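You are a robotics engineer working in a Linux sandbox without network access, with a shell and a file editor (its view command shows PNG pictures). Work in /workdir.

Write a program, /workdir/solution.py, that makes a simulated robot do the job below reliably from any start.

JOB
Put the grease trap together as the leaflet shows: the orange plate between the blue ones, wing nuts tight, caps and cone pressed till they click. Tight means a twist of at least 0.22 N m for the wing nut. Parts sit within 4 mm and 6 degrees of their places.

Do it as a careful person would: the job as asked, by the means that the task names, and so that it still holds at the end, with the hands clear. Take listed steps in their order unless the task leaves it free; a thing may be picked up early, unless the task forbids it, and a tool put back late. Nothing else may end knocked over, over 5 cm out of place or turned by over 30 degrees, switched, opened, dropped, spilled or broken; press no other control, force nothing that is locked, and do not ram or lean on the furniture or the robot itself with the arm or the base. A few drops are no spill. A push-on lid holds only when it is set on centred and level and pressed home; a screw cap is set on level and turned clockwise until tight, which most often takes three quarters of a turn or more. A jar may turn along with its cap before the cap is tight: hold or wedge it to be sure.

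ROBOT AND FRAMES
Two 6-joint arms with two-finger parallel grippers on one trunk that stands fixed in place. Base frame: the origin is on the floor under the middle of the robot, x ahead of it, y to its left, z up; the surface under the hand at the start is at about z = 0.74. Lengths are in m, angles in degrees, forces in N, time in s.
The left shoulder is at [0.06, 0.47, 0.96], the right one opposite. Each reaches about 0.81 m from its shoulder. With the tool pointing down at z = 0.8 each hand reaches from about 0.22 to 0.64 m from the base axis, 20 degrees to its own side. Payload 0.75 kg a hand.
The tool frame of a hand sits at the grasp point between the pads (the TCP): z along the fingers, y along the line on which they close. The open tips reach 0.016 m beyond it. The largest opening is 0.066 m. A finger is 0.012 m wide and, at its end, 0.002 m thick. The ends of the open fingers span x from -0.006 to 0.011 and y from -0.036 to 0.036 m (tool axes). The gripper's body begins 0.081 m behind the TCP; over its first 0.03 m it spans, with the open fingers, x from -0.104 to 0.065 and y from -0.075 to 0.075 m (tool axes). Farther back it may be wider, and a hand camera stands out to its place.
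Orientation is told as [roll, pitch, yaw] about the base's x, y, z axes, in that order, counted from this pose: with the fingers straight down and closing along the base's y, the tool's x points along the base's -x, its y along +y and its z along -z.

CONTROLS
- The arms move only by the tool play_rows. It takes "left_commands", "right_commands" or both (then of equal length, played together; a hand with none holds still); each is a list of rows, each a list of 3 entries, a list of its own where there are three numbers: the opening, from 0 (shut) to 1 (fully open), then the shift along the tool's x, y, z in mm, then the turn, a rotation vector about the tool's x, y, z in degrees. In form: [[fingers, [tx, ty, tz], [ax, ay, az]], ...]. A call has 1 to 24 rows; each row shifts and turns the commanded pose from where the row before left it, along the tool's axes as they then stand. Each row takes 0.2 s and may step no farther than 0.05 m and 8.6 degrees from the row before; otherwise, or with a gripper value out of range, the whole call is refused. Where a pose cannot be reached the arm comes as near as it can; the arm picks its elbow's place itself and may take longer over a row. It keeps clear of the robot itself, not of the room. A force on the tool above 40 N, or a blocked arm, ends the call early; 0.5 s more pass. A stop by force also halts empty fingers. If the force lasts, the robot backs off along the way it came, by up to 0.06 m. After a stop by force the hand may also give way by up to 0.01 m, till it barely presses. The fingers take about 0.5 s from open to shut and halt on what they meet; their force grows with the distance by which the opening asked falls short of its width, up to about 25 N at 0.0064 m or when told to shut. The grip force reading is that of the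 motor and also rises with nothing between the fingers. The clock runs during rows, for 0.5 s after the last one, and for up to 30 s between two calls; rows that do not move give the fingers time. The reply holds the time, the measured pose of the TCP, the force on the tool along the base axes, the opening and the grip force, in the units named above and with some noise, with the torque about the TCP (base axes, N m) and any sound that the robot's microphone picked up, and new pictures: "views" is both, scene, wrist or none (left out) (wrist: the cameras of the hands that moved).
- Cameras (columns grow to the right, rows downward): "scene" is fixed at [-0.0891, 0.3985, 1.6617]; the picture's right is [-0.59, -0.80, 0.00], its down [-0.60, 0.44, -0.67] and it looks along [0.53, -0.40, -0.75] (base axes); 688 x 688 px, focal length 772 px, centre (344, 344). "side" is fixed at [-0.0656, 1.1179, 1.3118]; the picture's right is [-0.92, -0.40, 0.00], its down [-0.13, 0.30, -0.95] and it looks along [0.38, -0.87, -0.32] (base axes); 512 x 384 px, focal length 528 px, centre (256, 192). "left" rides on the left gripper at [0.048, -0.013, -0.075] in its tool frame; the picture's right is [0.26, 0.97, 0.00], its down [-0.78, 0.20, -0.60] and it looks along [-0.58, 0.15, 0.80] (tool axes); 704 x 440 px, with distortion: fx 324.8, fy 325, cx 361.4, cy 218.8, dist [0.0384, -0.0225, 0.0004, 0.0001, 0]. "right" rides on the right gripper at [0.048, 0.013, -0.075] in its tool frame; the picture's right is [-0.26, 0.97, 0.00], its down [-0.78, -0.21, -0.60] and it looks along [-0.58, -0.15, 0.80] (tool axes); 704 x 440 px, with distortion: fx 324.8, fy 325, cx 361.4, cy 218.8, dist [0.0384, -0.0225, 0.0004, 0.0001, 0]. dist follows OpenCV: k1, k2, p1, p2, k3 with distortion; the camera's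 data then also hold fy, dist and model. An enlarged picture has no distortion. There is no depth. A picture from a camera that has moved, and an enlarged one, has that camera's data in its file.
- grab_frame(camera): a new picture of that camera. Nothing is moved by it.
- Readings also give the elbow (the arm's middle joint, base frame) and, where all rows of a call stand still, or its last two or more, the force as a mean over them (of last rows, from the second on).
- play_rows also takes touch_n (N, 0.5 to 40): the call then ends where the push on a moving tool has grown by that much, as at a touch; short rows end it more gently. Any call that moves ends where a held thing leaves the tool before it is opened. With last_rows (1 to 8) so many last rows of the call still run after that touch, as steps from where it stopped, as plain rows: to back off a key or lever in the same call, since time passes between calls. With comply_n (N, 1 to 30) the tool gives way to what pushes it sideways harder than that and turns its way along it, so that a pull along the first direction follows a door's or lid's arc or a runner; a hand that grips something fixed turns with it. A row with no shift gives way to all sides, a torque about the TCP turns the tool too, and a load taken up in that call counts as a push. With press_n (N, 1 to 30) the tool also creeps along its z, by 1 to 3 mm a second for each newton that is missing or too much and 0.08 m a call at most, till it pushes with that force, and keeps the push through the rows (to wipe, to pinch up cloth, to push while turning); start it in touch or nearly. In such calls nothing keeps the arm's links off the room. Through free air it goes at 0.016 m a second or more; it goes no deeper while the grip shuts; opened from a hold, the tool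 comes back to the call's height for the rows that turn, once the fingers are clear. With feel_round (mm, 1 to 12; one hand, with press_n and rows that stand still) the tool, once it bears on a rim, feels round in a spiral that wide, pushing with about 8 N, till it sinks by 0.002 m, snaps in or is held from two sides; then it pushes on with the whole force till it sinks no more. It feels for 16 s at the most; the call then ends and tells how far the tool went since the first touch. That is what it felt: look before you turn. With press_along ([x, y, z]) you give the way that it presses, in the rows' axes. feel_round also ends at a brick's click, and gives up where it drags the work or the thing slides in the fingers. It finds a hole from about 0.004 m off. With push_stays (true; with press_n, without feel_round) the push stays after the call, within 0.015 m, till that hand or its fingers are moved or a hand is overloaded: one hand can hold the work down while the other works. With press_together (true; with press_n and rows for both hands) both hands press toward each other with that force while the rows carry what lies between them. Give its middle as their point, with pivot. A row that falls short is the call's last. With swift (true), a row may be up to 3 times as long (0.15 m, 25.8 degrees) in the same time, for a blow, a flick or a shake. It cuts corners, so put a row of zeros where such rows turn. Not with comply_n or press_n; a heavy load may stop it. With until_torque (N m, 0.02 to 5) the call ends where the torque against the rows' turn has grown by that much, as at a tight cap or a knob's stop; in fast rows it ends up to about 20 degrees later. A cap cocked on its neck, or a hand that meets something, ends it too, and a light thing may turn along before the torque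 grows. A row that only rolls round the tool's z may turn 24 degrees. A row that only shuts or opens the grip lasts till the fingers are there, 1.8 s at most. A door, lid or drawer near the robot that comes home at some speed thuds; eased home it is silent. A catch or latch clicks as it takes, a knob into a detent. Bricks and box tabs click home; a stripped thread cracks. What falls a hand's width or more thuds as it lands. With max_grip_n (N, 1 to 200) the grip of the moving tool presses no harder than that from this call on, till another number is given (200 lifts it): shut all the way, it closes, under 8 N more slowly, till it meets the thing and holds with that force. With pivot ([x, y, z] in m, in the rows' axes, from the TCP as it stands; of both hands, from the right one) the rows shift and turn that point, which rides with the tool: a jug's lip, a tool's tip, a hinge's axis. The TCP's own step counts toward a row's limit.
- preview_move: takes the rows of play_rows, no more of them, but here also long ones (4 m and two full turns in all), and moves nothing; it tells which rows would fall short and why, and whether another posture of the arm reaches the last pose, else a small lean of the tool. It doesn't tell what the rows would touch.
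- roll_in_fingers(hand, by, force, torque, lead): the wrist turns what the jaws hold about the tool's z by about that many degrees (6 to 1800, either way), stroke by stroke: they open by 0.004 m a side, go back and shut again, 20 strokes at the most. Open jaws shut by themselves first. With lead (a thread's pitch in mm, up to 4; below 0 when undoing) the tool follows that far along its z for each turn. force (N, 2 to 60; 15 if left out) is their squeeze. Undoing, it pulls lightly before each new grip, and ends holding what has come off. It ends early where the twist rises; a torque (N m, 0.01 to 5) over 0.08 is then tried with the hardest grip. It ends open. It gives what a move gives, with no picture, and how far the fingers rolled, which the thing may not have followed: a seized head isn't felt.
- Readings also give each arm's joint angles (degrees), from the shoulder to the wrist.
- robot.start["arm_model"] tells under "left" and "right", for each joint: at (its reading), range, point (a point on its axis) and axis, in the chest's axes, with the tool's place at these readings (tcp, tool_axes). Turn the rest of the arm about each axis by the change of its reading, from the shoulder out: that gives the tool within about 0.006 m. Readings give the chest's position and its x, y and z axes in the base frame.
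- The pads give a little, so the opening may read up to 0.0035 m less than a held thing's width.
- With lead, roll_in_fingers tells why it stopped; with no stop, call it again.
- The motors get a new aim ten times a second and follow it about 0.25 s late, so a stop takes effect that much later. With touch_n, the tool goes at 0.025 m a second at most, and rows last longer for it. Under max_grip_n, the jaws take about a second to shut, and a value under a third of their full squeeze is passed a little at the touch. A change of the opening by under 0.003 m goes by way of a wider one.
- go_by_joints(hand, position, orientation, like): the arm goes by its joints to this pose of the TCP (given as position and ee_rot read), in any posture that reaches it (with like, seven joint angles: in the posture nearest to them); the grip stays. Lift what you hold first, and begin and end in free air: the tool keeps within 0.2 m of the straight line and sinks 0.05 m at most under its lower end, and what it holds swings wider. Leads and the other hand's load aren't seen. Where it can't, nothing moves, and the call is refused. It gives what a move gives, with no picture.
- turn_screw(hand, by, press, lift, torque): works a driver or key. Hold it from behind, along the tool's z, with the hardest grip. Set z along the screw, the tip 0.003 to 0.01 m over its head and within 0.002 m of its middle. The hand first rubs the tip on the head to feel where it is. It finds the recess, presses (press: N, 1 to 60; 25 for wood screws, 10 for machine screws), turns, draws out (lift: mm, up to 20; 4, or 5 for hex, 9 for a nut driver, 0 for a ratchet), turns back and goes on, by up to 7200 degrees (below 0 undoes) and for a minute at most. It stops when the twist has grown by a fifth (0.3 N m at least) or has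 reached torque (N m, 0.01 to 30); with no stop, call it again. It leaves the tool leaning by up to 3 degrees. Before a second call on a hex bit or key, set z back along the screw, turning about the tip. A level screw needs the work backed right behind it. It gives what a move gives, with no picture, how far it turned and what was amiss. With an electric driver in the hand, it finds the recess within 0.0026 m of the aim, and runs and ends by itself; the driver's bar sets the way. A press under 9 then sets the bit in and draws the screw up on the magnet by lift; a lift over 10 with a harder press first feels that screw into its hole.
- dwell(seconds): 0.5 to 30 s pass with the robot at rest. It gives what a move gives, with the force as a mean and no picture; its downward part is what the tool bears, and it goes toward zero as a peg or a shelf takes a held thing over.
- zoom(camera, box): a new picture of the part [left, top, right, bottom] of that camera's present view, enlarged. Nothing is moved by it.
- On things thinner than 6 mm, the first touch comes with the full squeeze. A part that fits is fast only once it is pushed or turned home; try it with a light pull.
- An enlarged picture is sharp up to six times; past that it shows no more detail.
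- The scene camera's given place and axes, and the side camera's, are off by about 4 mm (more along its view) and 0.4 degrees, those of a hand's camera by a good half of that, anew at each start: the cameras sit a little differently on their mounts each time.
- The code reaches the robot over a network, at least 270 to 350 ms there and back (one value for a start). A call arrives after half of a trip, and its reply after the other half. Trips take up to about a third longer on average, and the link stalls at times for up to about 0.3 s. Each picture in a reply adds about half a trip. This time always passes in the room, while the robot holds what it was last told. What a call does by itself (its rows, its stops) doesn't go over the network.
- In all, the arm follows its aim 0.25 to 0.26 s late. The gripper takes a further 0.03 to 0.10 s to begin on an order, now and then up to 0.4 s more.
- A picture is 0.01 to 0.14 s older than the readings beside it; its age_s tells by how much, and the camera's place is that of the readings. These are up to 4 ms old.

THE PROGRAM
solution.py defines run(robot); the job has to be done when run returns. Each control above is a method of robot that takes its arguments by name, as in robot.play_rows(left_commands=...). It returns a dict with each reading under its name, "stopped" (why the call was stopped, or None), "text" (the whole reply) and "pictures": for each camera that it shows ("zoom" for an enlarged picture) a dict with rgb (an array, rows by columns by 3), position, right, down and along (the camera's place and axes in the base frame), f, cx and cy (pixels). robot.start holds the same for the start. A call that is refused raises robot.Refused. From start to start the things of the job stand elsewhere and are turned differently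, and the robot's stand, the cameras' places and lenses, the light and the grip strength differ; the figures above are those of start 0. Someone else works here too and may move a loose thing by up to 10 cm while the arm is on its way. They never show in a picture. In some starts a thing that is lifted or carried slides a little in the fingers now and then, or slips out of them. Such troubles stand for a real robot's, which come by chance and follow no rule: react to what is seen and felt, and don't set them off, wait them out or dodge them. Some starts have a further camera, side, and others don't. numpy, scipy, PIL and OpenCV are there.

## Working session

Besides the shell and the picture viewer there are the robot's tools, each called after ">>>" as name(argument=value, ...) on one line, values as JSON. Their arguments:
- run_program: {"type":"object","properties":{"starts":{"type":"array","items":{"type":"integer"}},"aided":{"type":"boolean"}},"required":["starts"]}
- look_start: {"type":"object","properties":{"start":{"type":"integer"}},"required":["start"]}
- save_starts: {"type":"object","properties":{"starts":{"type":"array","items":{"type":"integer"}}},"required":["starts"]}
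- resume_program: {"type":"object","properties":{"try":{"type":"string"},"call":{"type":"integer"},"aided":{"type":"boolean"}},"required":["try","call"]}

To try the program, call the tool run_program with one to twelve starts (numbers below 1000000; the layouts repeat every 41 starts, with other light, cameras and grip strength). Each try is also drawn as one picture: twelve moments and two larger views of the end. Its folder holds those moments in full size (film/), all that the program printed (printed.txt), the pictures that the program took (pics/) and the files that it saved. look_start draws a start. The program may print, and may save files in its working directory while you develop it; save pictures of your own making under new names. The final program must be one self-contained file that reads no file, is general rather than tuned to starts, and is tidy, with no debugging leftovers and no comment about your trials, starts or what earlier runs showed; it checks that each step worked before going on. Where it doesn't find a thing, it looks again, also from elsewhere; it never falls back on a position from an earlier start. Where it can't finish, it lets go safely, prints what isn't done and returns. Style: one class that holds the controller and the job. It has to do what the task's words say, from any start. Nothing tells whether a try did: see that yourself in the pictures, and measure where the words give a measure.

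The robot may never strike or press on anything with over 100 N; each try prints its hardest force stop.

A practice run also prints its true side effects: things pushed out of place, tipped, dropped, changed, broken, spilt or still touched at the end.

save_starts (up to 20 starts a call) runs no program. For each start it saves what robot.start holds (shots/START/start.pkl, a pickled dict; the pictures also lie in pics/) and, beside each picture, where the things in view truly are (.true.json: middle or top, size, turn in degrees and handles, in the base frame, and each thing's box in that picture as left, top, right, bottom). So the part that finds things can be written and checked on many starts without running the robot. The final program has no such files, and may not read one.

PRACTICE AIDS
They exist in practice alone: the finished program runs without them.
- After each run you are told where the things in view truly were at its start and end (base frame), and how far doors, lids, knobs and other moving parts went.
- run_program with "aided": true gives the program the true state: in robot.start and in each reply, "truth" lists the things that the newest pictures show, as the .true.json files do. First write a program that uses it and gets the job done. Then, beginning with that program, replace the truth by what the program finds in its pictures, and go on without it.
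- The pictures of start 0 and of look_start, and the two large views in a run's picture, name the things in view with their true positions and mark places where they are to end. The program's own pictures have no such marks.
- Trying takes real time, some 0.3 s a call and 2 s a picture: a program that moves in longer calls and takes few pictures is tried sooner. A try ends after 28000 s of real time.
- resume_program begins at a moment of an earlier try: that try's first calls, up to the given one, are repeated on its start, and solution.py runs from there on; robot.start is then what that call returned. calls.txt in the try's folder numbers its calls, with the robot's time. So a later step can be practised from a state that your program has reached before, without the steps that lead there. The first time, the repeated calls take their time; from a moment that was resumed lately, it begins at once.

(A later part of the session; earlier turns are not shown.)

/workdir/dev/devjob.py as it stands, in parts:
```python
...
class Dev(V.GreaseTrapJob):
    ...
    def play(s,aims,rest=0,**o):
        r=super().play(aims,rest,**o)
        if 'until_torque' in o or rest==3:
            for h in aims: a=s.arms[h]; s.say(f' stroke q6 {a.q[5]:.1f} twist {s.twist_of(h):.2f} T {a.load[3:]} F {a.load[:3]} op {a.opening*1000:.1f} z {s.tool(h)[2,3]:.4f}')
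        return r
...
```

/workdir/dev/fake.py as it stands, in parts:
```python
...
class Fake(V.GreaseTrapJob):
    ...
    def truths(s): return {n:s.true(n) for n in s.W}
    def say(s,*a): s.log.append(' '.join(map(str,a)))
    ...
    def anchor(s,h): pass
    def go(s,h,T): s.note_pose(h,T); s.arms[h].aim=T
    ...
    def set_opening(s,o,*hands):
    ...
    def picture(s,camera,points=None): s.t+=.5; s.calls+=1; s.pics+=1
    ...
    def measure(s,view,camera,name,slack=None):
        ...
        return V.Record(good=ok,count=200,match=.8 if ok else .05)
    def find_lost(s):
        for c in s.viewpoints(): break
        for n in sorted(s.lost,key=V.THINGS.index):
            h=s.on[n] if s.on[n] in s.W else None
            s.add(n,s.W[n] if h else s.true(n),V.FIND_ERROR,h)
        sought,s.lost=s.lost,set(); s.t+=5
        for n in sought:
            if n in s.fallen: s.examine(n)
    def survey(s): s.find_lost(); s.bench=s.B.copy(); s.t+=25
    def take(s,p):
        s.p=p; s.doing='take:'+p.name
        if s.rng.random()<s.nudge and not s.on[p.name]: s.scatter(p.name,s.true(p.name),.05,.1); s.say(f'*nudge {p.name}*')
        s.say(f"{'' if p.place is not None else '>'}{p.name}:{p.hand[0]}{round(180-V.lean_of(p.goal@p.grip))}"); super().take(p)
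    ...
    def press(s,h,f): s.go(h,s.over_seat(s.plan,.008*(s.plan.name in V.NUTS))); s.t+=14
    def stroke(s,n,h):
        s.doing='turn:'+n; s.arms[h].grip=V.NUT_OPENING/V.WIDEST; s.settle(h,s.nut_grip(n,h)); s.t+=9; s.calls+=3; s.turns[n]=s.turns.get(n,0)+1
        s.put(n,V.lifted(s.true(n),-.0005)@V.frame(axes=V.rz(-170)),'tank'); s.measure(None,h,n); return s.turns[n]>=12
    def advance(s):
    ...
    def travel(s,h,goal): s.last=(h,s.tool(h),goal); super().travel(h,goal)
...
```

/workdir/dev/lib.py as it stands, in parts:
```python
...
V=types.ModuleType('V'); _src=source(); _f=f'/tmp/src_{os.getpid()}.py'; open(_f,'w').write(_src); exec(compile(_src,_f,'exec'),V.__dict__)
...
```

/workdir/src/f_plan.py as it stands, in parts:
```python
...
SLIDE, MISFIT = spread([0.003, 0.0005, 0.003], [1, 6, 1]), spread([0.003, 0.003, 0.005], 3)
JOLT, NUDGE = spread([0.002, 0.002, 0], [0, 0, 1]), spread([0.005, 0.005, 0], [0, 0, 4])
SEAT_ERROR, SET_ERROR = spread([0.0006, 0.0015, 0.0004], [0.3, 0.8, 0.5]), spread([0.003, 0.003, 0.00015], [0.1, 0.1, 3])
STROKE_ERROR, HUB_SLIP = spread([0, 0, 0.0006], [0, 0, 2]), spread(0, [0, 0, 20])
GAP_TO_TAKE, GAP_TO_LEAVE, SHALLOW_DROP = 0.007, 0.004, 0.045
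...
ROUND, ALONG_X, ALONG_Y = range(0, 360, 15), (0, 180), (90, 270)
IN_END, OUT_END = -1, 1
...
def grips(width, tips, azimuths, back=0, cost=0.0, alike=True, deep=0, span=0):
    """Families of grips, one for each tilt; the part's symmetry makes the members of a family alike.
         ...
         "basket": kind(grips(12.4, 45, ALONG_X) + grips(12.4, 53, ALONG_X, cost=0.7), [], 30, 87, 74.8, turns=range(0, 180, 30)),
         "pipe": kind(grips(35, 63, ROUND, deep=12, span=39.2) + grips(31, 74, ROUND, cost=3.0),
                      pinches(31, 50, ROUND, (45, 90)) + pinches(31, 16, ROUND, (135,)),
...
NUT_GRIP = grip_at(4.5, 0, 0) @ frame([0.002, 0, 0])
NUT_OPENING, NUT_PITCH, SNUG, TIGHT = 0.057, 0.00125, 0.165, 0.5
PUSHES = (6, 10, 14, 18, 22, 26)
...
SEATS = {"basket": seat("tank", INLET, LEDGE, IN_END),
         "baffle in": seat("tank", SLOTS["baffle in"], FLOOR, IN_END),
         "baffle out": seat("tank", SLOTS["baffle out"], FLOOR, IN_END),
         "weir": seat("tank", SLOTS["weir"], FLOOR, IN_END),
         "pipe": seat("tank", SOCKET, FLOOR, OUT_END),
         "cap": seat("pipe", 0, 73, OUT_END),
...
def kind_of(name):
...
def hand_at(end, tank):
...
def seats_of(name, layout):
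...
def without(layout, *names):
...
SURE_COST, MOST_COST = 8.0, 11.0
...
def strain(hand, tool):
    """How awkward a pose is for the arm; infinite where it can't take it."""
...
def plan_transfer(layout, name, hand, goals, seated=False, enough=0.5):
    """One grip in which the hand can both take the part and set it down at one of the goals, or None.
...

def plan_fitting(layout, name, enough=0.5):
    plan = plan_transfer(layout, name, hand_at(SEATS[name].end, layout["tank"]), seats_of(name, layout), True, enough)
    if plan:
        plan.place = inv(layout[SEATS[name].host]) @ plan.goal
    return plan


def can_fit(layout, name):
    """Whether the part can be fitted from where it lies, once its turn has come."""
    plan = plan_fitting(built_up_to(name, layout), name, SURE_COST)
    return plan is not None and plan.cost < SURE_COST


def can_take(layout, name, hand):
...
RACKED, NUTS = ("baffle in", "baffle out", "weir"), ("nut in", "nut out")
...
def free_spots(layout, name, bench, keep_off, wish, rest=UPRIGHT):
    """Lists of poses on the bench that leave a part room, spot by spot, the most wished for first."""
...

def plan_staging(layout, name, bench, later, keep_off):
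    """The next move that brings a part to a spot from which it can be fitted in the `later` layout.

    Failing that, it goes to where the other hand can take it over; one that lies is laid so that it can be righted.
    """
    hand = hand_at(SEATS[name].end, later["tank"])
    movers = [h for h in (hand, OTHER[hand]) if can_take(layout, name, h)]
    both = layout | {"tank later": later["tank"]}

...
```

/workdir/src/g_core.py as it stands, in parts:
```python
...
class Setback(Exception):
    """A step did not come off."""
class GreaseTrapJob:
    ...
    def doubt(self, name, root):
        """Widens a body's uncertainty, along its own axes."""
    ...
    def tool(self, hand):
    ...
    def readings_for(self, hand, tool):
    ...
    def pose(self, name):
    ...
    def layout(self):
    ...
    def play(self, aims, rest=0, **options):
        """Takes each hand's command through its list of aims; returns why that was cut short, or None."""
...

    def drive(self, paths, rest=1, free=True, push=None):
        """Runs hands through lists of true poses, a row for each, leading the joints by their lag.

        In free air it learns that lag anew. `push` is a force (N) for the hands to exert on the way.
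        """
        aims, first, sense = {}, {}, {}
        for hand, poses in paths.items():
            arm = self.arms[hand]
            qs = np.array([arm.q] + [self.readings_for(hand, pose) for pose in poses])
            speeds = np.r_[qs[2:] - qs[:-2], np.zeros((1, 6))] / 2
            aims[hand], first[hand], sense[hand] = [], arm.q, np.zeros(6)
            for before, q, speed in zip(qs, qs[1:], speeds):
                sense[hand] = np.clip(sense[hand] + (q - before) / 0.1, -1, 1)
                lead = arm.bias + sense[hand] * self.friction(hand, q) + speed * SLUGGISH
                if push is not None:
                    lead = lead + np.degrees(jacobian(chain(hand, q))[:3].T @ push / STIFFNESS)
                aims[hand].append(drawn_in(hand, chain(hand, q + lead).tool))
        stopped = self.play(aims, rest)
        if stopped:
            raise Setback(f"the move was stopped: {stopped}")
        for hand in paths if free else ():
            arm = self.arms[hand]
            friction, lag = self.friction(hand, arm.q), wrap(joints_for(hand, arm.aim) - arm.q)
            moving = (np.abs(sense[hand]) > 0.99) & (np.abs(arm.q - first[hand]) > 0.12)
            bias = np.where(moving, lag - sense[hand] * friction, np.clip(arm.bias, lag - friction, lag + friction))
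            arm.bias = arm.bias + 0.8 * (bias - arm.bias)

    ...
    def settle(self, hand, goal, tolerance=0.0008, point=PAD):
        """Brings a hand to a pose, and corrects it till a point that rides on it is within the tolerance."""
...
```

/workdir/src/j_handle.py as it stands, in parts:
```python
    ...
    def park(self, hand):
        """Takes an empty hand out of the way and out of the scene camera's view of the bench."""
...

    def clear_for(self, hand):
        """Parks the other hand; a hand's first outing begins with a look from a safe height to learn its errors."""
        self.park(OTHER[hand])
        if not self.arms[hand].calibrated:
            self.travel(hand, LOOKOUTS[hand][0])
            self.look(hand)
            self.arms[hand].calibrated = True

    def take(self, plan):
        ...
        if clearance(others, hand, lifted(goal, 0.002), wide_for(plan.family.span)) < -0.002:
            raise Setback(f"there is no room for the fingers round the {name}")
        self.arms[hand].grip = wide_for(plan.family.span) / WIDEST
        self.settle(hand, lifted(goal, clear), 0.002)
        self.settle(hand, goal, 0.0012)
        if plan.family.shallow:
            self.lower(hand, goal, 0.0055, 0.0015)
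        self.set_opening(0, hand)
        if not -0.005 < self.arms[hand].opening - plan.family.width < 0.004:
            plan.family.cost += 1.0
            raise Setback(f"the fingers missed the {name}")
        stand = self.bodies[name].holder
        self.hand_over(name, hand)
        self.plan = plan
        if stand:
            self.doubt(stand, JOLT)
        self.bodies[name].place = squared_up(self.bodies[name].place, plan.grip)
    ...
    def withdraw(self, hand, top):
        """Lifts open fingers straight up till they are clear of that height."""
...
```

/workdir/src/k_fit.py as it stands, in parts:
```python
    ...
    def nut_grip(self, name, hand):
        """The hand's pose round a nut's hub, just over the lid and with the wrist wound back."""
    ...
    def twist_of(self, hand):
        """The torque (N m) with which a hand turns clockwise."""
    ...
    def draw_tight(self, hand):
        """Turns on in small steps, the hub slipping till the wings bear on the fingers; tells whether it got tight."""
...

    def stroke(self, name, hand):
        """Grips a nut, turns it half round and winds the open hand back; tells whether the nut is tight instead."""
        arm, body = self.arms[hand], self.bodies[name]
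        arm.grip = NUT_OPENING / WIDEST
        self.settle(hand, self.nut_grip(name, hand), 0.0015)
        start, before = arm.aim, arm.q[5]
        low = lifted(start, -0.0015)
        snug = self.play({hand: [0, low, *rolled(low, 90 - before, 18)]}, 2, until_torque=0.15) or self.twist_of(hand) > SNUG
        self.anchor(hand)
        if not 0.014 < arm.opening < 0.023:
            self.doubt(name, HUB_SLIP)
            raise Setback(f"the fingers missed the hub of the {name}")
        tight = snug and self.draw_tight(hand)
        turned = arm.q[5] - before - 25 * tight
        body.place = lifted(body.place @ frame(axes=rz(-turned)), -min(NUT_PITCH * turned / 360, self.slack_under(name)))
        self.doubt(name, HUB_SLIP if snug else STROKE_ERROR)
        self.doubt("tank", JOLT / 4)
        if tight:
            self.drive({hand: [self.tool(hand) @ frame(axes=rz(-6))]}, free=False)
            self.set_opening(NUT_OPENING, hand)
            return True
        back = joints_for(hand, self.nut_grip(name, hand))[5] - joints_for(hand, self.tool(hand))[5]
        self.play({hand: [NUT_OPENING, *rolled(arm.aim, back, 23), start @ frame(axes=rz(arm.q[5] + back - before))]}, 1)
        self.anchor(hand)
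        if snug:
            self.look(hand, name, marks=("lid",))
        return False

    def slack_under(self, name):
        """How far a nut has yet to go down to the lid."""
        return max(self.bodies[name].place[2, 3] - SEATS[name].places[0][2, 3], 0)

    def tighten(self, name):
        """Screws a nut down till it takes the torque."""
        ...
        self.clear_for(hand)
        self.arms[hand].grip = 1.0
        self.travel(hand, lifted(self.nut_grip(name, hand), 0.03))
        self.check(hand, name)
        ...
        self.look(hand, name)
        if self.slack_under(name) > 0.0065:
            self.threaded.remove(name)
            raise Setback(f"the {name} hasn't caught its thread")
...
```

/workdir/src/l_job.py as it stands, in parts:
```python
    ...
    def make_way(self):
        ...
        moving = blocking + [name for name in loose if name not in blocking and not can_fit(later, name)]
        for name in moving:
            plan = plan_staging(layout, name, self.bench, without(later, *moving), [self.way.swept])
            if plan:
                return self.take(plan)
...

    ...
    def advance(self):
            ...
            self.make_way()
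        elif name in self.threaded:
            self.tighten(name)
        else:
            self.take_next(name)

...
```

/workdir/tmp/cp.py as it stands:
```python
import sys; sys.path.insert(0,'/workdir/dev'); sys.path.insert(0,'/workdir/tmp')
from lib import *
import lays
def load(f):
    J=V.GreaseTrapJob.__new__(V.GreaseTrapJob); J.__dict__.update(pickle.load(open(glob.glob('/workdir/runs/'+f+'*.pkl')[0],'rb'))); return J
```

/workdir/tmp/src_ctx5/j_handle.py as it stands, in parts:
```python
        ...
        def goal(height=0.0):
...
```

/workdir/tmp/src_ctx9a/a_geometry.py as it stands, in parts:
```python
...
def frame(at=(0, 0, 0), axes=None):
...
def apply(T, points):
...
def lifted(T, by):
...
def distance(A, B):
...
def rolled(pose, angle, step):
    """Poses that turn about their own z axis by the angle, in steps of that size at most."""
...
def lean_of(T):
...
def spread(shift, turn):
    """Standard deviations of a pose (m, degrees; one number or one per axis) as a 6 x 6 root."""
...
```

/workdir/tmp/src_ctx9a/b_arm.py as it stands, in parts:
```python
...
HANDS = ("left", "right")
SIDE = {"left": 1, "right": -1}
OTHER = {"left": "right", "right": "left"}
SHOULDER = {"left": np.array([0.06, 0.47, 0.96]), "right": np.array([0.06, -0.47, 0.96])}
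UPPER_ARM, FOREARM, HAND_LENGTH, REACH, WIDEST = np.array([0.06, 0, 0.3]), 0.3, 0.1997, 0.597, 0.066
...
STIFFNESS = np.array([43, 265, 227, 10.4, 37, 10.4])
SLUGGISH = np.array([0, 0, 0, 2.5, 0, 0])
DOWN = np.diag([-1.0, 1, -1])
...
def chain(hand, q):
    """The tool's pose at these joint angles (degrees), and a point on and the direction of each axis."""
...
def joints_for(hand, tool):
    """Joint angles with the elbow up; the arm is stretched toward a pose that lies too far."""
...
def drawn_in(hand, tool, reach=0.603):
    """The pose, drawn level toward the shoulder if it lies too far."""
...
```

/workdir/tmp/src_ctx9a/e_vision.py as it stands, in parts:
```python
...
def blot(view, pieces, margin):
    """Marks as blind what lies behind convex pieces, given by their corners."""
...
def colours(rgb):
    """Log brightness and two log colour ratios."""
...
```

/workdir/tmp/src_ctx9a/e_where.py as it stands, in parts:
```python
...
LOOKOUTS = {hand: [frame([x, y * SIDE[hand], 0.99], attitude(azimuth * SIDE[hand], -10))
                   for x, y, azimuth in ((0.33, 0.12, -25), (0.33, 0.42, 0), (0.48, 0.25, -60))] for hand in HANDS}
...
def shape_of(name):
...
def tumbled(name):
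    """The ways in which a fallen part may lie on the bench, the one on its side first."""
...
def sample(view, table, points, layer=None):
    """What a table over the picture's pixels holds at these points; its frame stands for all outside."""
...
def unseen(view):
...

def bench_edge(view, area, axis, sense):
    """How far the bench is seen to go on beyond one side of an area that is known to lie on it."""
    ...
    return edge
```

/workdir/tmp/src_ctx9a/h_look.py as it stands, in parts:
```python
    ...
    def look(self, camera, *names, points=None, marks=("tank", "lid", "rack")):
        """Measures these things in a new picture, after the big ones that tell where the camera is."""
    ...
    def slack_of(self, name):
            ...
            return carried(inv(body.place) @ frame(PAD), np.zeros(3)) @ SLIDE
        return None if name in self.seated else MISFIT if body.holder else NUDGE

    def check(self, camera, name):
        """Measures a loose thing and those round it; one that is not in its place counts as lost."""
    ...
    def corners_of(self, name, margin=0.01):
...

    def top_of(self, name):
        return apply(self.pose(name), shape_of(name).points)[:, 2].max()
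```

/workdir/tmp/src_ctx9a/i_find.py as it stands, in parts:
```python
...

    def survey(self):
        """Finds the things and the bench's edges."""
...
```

View /workdir/tmp/m.jpg

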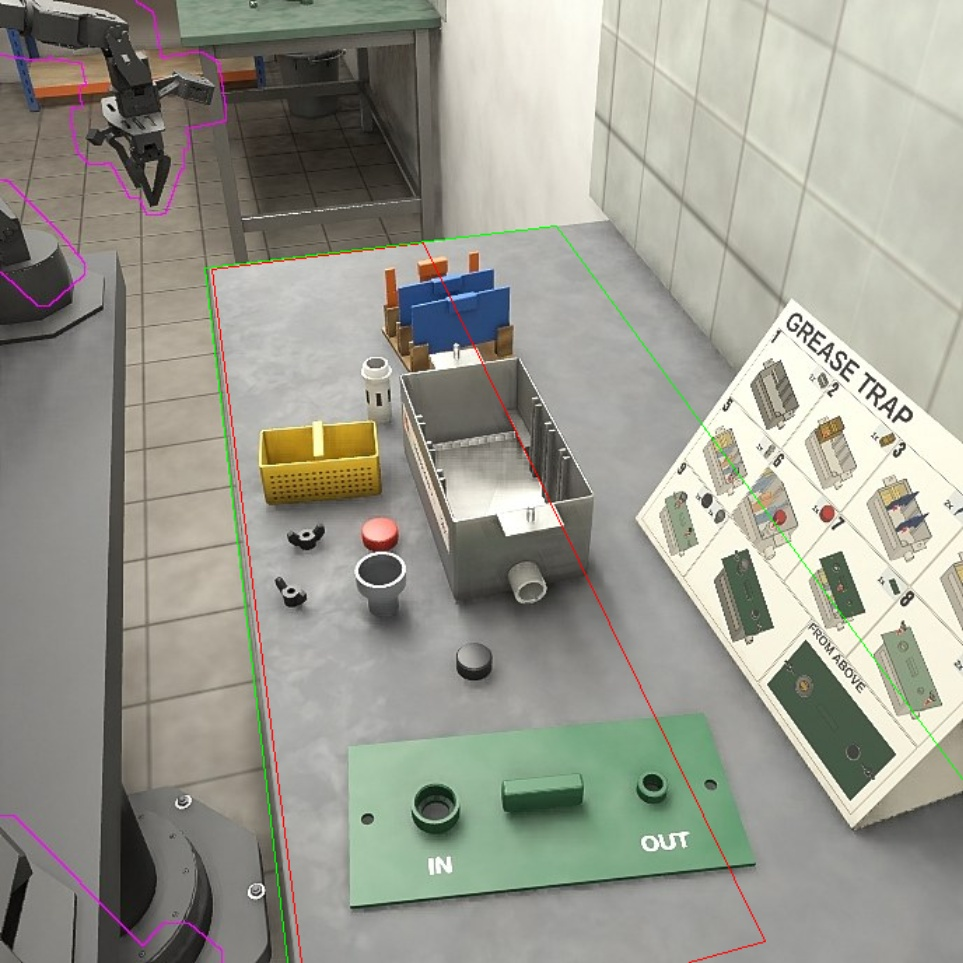

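```bash
cd /workdir && cat > tmp/ed.py <<'EOF'
def sub(f,a,b,n=1):
    f='/workdir/'+f; s=open(f).read(); assert s.count(a)>=1,(f,a); assert n==0 or s.count(a)==n,(f,a,s.count(a)); open(f,'w').write(s.replace(a,b))
def between(f,a,b,new):
    """replace from the start of a up to the start of b (None = end)"""
    f='/workdir/'+f; s=open(f).read(); assert s.count(a)==1,(f,a,s.count(a)); i=s.index(a); j=len(s) if b is None else s.index(b,i+1); open(f,'w').write(s[:i]+new+s[j:])
EOF
cd tmp && python - <<'EOF'
from ed import *
f='src/e_where.py'
between(f,'def bench_edge(',None,'''def bench_edge(view, things, area, axis, sense):
    """How far the bench is seen to go on beyond one side of an area on it, and whether it is seen to end there."""
    blot(view, things, 3)
    colour, hidden = colours(view.smooth), unseen(view)
    line = np.full((80, 3), BENCH)
    line[:, 1 - axis] = np.linspace(*area[:, 1 - axis], len(line))
    half = 0.004 * np.eye(3)[axis]
    for edge in area[int(sense > 0), axis] + sense * np.arange(0, 0.3, 0.003):
        line[:, axis] = edge
        shown = ~(sample(view, hidden, line - half) | sample(view, hidden, line + half))
        change = sample(view, colour, line[shown] + half) - sample(view, colour, line[shown] - half)
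        if shown.sum() < 12 or np.linalg.norm(np.median(change, 0)) > 0.08:
            break
    return edge, shown.sum() >= 12
''')
f='src/i_find.py'
between(f,'    def survey(self):',None,'''    def find_bench(self):
        """The part of the bench that is in front of the tank's back; a hand looks where the scene camera's view ends."""
        for hand in HANDS:
            self.park(hand)
        view, things = self.picture("scene"), [apply(pose, shape_of(name).points) for name, pose in self.layout().items()]
        feet = np.vstack([points[points[:, 2] < BENCH + 0.003, :2] for points in things])
        area = np.array([feet.min(0), [self.corners_of("tank", 0)[:, 0].max(), feet[:, 1].max()]])
        bench = area.copy()
        bench[0, 0] = bench_edge(view, things, area, 0, -1)[0]
        for hand, side in SIDE.items():
            edge, ends = bench_edge(view, things, area, 1, side)
            if not ends:
                self.calibrate(hand, LOOKOUTS[hand][1])
                edge = side * max(side * edge, side * bench_edge(self.picture(hand), things, area, 1, side)[0] - 0.015)
            bench[int(side > 0), 1] = edge
        return bench

    def survey(self):
        """Finds the things and the bench's edges, and allots the nuts to the studs."""
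        for hand in HANDS:
            self.picture(hand)
        self.find_lost()
        near = SHOULDER[hand_at(IN_END, self.pose("tank"))]
        if np.subtract(*[np.linalg.norm(self.pose(nut)[:3, 3] - near) for nut in NUTS]) > 0:
            self.bodies["nut in"], self.bodies["nut out"] = self.bodies["nut out"], self.bodies["nut in"]
        self.bench = self.find_bench()
''')
f='src/j_handle.py'
between(f,'    def clear_for(','    def take(','''    def calibrate(self, hand, lookout):
        """Learns a hand's errors by a look at the big things from a safe height."""
        self.travel(hand, lookout)
        self.look(hand)
        self.arms[hand].calibrated = True

    def clear_for(self, hand):
        """Gets a hand ready for work, with the other one parked."""
        self.park(OTHER[hand])
        if not self.arms[hand].calibrated:
            self.calibrate(hand, LOOKOUTS[hand][0])

''')
sub(f,'if not -0.005 < self.arms[hand].opening - plan.family.width < 0.004:','if not plan.family.width - 0.005 < self.arms[hand].opening < plan.family.span + 0.004:')
f='src/f_plan.py'
sub(f,'grips(31, 74, ROUND, cost=3.0)','grips(31, 74, ROUND, cost=3.0, span=36)')
between(f,'def plan_fitting(','def can_fit(','''def hands_for(name, tank):
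    """Both hands, first the one that is meant to fit the part."""
    hand = hand_at(SEATS[name].end, tank)
    return hand, OTHER[hand]


def plan_fitting(layout, name, enough=0.5):
    """The way to fit a part from where it lies; the other hand comes in where the first one has to strain."""
    best = None
    for hand in hands_for(name, layout["tank"]):
        if best is None or best.cost > max(enough, SURE_COST / 2):
            plan = plan_transfer(layout, name, hand, seats_of(name, layout), True, enough)
            best = plan if plan and (best is None or plan.cost < best.cost - 1) else best
    if best:
        best.place = inv(layout[SEATS[name].host]) @ best.goal
    return best


''')
between(f,'def plan_staging(',None,'''def handy_for(hand, *poses):
    """A wish for spots within easy reach of a hand and near to these poses."""
    def wish(spots):
        reach = np.linalg.norm(spots - SHOULDER[hand][:2], axis=1)
        way = sum(np.linalg.norm(spots - pose[:2, 3], axis=1) for pose in poses)
        return (np.maximum(np.abs(reach - 0.42) - 0.09, 0) / 0.06) ** 2 + 2 * way

    return wish


def between_hands(spots):
    return 15 * np.max([np.linalg.norm(spots - SHOULDER[hand][:2], axis=1) for hand in HANDS], 0)


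def plan_staging(layout, name, bench, later, keep_off, anywhere=False):
    """The next move that brings a part to a spot from which it can be fitted in the `later` layout.

    Failing that, it goes to where the other hand can take it over; one that lies is laid so that it can be
    righted. One that may go `anywhere` is at least got out of the way.
    """
    hands = hands_for(name, later["tank"])
    movers = [hand for hand in hands if can_take(layout, name, hand)]
    both = layout | {"tank later": later["tank"]}
    handy = {hand: handy_for(hand, layout[name], later["tank"]) for hand in hands}

    def moves(mover, wish, things=both, keep_off=keep_off):
        spots = islice(free_spots(things, name, bench, keep_off, wish), 12)
        return filter(None, (plan_transfer(layout, name, mover, goals) for goals in spots))

    def serves(plan):
        after = later | {name: plan.goal}
        near = [n for n in SEATS if n in after and distance(after[n], plan.goal) < 0.2 and after[n][2, 3] < BENCH + 0.01]
        return all(can_fit(after, n) or (n != name and not can_fit(later, n)) for n in near)

    def can_right(goal):
        stands = [frame([*goal[:2, 3], BENCH], rz(turn)) for turn in kind_of(name).turns]
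        if not stands:
            return can_fit(later | {name: goal}, name)
        return plan_transfer(layout | {name: goal}, name, hands[0], stands, enough=MOST_COST) is not None

    def options():
        for hand, mover in product(hands, movers):
            yield from filter(serves, moves(mover, handy[hand]))
        if movers == [hands[1]]:
            yield from (plan for plan in moves(hands[1], between_hands, layout, [])
                        if can_take(layout | {name: plan.goal}, name, hands[0]))
        for wish in (handy[hands[0]], between_hands) if lean_of(layout[name]) > 30 else ():
            spots = islice(free_spots(both, name, bench, keep_off, wish, tumbled(name)[0]), 8)
            for goals, mover in product(spots, movers):
                plans = filter(None, (plan_transfer(layout, name, mover, [goal], enough=3) for goal in goals))
                yield from (plan for plan in sorted(plans, key=lambda plan: plan.cost) if can_right(plan.goal))
        for hand, mover in product(hands, movers) if anywhere else ():
            yield from (plan for plan in moves(mover, handy[hand])
                        if can_take(later | {name: plan.goal}, name, mover))

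    return next(options(), None)
''')
sub(f,'NUT_OPENING, NUT_PITCH, SNUG, TIGHT = 0.057, 0.00125, 0.165, 0.5','NUT_OPENING, NUT_HOVER, NUT_PITCH, SNUG, TIGHT = 0.044, 0.032, 0.00125, 0.165, 0.5')
sub(f,'STROKE_ERROR, HUB_SLIP = spread([0, 0, 0.0006], [0, 0, 2]), spread(0, [0, 0, 20])','STROKE_ERROR, HUB_SLIP = spread([0, 0, 0.0006], [0, 0, 2]), spread([0.001, 0.001, 0.002], [0, 0, 20])')
f='src/l_job.py'
sub(f,'''        for name in moving:
            plan = plan_staging(layout, name, self.bench, without(later, *moving), [self.way.swept])
''','''        for name, anywhere in (*product(moving, [False]), *product(blocking, [True])):
            plan = plan_staging(layout, name, self.bench, without(later, *moving), [self.way.swept], anywhere)
''')
f='src/h_look.py'
sub(f,'''        return None if name in self.seated else MISFIT if body.holder else NUDGE''','''        if name in self.threaded:
            return HUB_SLIP
        return None if name in self.seated else MISFIT if body.holder else NUDGE''')
sub(f,'margin)\n\n\n    def top_of','margin)\n\n    def top_of')
f='src/g_core.py'
sub(f,'''            arm.bias = arm.bias + 0.8 * (bias - arm.bias)''','''            arm.bias = np.clip(arm.bias + 0.8 * (bias - arm.bias), -MOST_BIAS, MOST_BIAS)''')
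sub('src/b_arm.py','SLUGGISH = np.array([0, 0, 0, 2.5, 0, 0])','SLUGGISH, MOST_BIAS = np.array([0, 0, 0, 2.5, 0, 0]), np.array([0.45, 3, 3, 1.2, 1.8, 0.8])')
f='src/k_fit.py'
between(f,'    def stroke(','    def slack_under','''    def stroke(self, name, hand):
        """Grips a nut, turns it half round and winds the hand back above its wings; tells whether it is tight."""
        arm, body = self.arms[hand], self.bodies[name]
        arm.grip = NUT_OPENING / WIDEST
        self.settle(hand, self.nut_grip(name, hand), 0.0015)
        before, low = arm.q[5], lifted(arm.aim, -0.0015)
        snug = self.play({hand: [0, low, *rolled(low, 90 - before, 18)]}, 2, until_torque=0.15)
        snug = snug or self.twist_of(hand) > SNUG
        self.anchor(hand)
        if not 0.014 < arm.opening < 0.023:
            raise Setback(f"the fingers missed the hub of the {name}")
        tight = snug and self.draw_tight(hand)
        turned = arm.q[5] - before - 25 * tight
        body.place = lifted(body.place @ frame(axes=rz(-turned)), -min(NUT_PITCH * turned / 360, self.slack_under(name)))
        self.doubt(name, HUB_SLIP if snug else STROKE_ERROR)
        self.doubt("tank", JOLT / 4)
        if tight:
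            self.drive({hand: [self.tool(hand) @ frame(axes=rz(-6))]}, free=False)
            self.set_opening(NUT_OPENING, hand)
            self.withdraw(hand, self.top_of(name))
            return True
        rise = [self.aim_for(hand, lifted(self.tool(hand), NUT_HOVER * share)) for share in (0.4, 0.8, 1.05)]
        back = joints_for(hand, self.nut_grip(name, hand))[5] - joints_for(hand, self.tool(hand))[5]
        hover = self.aim_for(hand, lifted(self.nut_grip(name, hand), NUT_HOVER))
        self.play({hand: [NUT_OPENING, *rise, *rolled(rise[-1], back, 23), hover]}, 2)
        self.anchor(hand)
        if snug:
            self.check(hand, name)
        return False

''')
between(f,'        self.travel(hand, lifted(self.nut_grip(name, hand), 0.03))','        if self.slack_under(name) > 0.0065:\n            self.threaded.remove','''        self.travel(hand, lifted(self.nut_grip(name, hand), NUT_HOVER))
        self.check(hand, name)
        for count in range(1, 25):
            tight = self.stroke(name, hand)
            if tight or count % 2:
                self.check(hand, name)
            if tight or (count >= 9 and self.slack_under(name) > 0.0065):
                break
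''')
f='src/g_core.py'
sub(f,'''    def drive(self, paths''','''    def aim_for(self, hand, pose):
        """The command under which a hand comes to rest at about this true pose."""
        return drawn_in(hand, chain(hand, self.readings_for(hand, pose) + self.arms[hand].bias).tool)

    def drive(self, paths''')
sub('dev/fake.py',"s.bench=s.B.copy(); s.t+=25","s.bench=s.B.copy(); s.t+=25; s.tight()\n    def tight(s):\n        if os.environ.get('TIGHT'): y=np.concatenate([V.apply(T,V.shape_of(n).points)[:,1] for n,T in s.truths().items()]); s.bench[:,1]=y.min()-.01,y.max()+.01; s.bench[0,0]+=.01; s.bench[1,0]-=.045")
sub('dev/fake.py',"s.measure(None,h,n); return","s.measure(None,h,n); s.go(h,V.lifted(s.tool(h),.032)); return")
EOF
cd .. && cat > tmp/e3.py <<'EOF'
from cp import *
J=load('034_start62/cp_155_'); L=J.layout()
later=V.without(L,'cone')|{'tank':J.way.way[-1]}
for any_ in (False,True):
    t=time.time(); p=V.plan_staging(L,'cone',J.bench,later,[J.way.swept],any_); print(p and (p.hand,p.goal[:3,3],p.cost),time.time()-t)
EOF
OMP_NUM_THREADS=1 python tmp/e3.py; TIGHT=1 OMP_NUM_THREADS=1 timeout 500 python dev/fake.py 0 0 0 21 19 2 8 9 20 23 36 -v
```

```text
('left', array([0.53, 0.23, 0.74]), np.float64(3.0970701616881406)) 4.005517482757568
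('left', array([0.53, 0.23, 0.74]), np.float64(3.0970701616881406)) 5.010070562362671
19/0 FAIL t269 c116 p22 cpu39 >cap:r0 >nut in:r49 >nut in:l0 >nut out:r0 >cone:r20 [there is no room for the basket] [there is no room for the basket] [there is no room for the basket]
21/0 FAIL t239 c98 p18 cpu52 >basket:l0 >cap:r20 >nut in:l0 >nut out:r0 [there is no room for the cone] [there is no room for the cone] [there is no room for the cone]
2/0 ok t1343 c623 p112 cpu39 >basket:l10 >pipe:l49 >cap:r20 >nut in:l20 >nut out:r10 >cone:r10 HAUL[0.39 0.02]@321 basket:l0 baffle in:l28 baffle out:l42 weir:l42 pipe:r10 cap:r0 lid:r20 nut in:l0 nut out:r0 cone:r35 vent:r0
8/0 FAIL t263 c101 p18 cpu42 >pipe:r49 >nut in:r0 >nut in:l35 >nut out:r20 [there is no room for the basket] [there is no room for the basket] [there is no room for the basket]
9/0 FAIL t258 c101 p18 cpu43 >cap:r28 >nut in:l0 >nut out:r0 >cone:l42 [there is no room for the basket] [there is no room for the basket] [there is no room for the basket]
23/0 ok t1317 c613 p112 cpu42 >pipe:r35 >cap:r10 >nut in:l10 >nut out:r0 >cone:r0 >vent:r10 HAUL[0.38 0.02]@303 basket:l0 baffle in:l10 baffle out:l28 weir:l20 pipe:r10 cap:r0 lid:r20 nut in:l0 nut out:r0 cone:r35 vent:r35
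20/0 FAIL t216 c92 p17 cpu96 >basket:l0 >pipe:l0 >cap:l35 >nut in:l0 [there is no room for the nut out] [there is no room for the nut out] [there is no room for the nut out]
36/0 ok t1269 c586 p104 cpu49 >cap:r35 >nut in:l0 >nut out:r0 >cone:r20 HAUL[0.39 0.02]@237 basket:l0 baffle in:l28 baffle out:l28 weir:l20 pipe:l28 cap:r20 lid:r10 nut in:l0 nut out:r0 cone:r35 vent:r10
ok 3.0 of 8 mean time 1309.8666666666668
```

```bash
cd /workdir && cd tmp && python - <<'EOF'
from ed import *
sub('dev/fake.py',"        if os.environ.get('TIGHT'):","        s.bench+=[[.01,.03],[-.045,-.03]]\n        if os.environ.get('TIGHT'):")
sub('dev/fake.py',"; s.bench[0,0]+=.01; s.bench[1,0]-=.045","")
sub('dev/devjob.py',"    def find_lost(s):","    def find_bench(s): b=super().find_bench(); s.say('FIND bench',(b-s.pose('tank')[:2,3]).round(3).tolist()); return b\n    def find_lost(s):")
sub('dev/devjob.py',"        if 'until_torque' in o or rest==3:","        if 'until_torque' in o or rest==3 or (len(aims)==1 and len([*aims.values()][0])>3 and np.isscalar([*aims.values()][0][0])):")
sub('dev/devjob.py',"z {s.tool(h)[2,3]:.4f}')","at {s.tool(h)[:3,3]*1000}')")
EOF
cd ..; (P=1 OMP_NUM_THREADS=1 nohup nice python dev/fake.py 0 0 0 > tmp/fake_n2.txt 2>&1 &) ; cat solution.py
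```

```text
import sys; sys.path.insert(0,'/workdir/dev')
from devjob import *
def run(robot):
    J=Dev(robot)
    try: J.run()
    finally: J.flush()
```

>>> run_program(starts=[64,65], aided=false)

```text
start 64: the program ran to its end; ended at 1585 s after 749 calls; force stops 0; side effects: none; picture: runs/035_start64/film.png
truly, at the start (base frame, m): baffle plate middle [0.621, 0.365, 0.801], turned -104.0 degrees; weir plate middle [0.633, 0.418, 0.801], turned -104.0 degrees; baffle plate middle [0.608, 0.311, 0.801], turned -104.0 degrees; scrap basket middle [0.397, 0.341, 0.774], turned -27.0 degrees; standpipe middle [0.399, 0.116, 0.782], turned 119.0 degrees; trap lid middle [0.475, -0.372, 0.756], turned 88.0 degrees; pipe cap middle [0.368, 0.009, 0.748], turned 71.0 degrees; wing nut middle [0.305, 0.12, 0.752], turned -94.0 degrees; wing nut middle [0.325, -0.093, 0.752], turned 30.0 degrees; inlet cone middle [0.397, -0.061, 0.768], turned 94.0 degrees; vent cap middle [0.409, -0.13, 0.749], turned 82.0 degrees; grease trap tank middle [0.535, 0.05, 0.808], turned -90.0 degrees
truly, at the end (base frame, m): baffle plate middle [0.385, -0.042, 0.801], turned -92.0 degrees; weir plate middle [0.386, 0.008, 0.801], turned -92.0 degrees; baffle plate middle [0.388, 0.058, 0.801], turned -92.0 degrees; scrap basket middle [0.39, 0.109, 0.818], turned -92.0 degrees; standpipe middle [0.384, -0.084, 0.79], turned 151.0 degrees; trap lid middle [0.387, 0.015, 0.875], turned -92.0 degrees; pipe cap middle [0.384, -0.084, 0.83], turned -35.0 degrees; wing nut middle [0.39, 0.166, 0.876], turned -72.0 degrees; wing nut middle [0.381, -0.138, 0.876], turned -5.0 degrees; inlet cone middle [0.39, 0.108, 0.892], turned -68.0 degrees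; vent cap middle [0.383, -0.083, 0.873], turned 146.0 degrees
Setback: the fingers missed the hub of the nut in
Setback: not where it was: nut in
The grease trap is put together.

start 65: the program ran to its end; ended at 1646 s after 742 calls; force stops 0; side effects: none; picture: runs/035_start65/film.png
truly, at the start (base frame, m): baffle plate middle [0.555, 0.217, 0.801], turned -94.0 degrees; weir plate middle [0.56, 0.272, 0.801], turned -94.0 degrees; baffle plate middle [0.551, 0.162, 0.801], turned -94.0 degrees; scrap basket middle [0.404, 0.003, 0.774], turned -61.0 degrees; standpipe middle [0.413, 0.204, 0.782], turned -141.0 degrees; trap lid middle [0.53, -0.451, 0.756], turned -11.0 degrees; pipe cap middle [0.437, -0.129, 0.748], turned 81.0 degrees; wing nut middle [0.338, -0.14, 0.752], turned -110.0 degrees; wing nut middle [0.357, -0.277, 0.752], turned -87.0 degrees; inlet cone middle [0.436, -0.218, 0.768], turned 73.0 degrees; vent cap middle [0.487, -0.302, 0.749], turned -88.0 degrees; grease trap tank middle [0.585, -0.1, 0.808], turned -90.0 degrees; slotted drying block middle [0.555, 0.217, 0.767], turned -94.0 degrees
truly, at the end (base frame, m): baffle plate middle [0.377, -0.041, 0.801], turned -92.0 degrees; weir plate middle [0.379, 0.01, 0.801], turned -92.0 degrees; baffle plate middle [0.38, 0.059, 0.801], turned -92.0 degrees; scrap basket middle [0.381, 0.11, 0.818], turned -92.0 degrees; standpipe middle [0.375, -0.083, 0.79], turned -106.0 degrees; trap lid middle [0.377, 0.016, 0.875], turned -92.0 degrees; pipe cap middle [0.375, -0.083, 0.83], turned 174.0 degrees; wing nut middle [0.382, 0.167, 0.876], turned 130.0 degrees; wing nut middle [0.373, -0.137, 0.876], turned 178.0 degrees; inlet cone middle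 [0.38, 0.109, 0.892], turned -92.0 degrees; vent cap middle [0.374, -0.082, 0.873], turned -57.0 degrees
The grease trap is put together.
```

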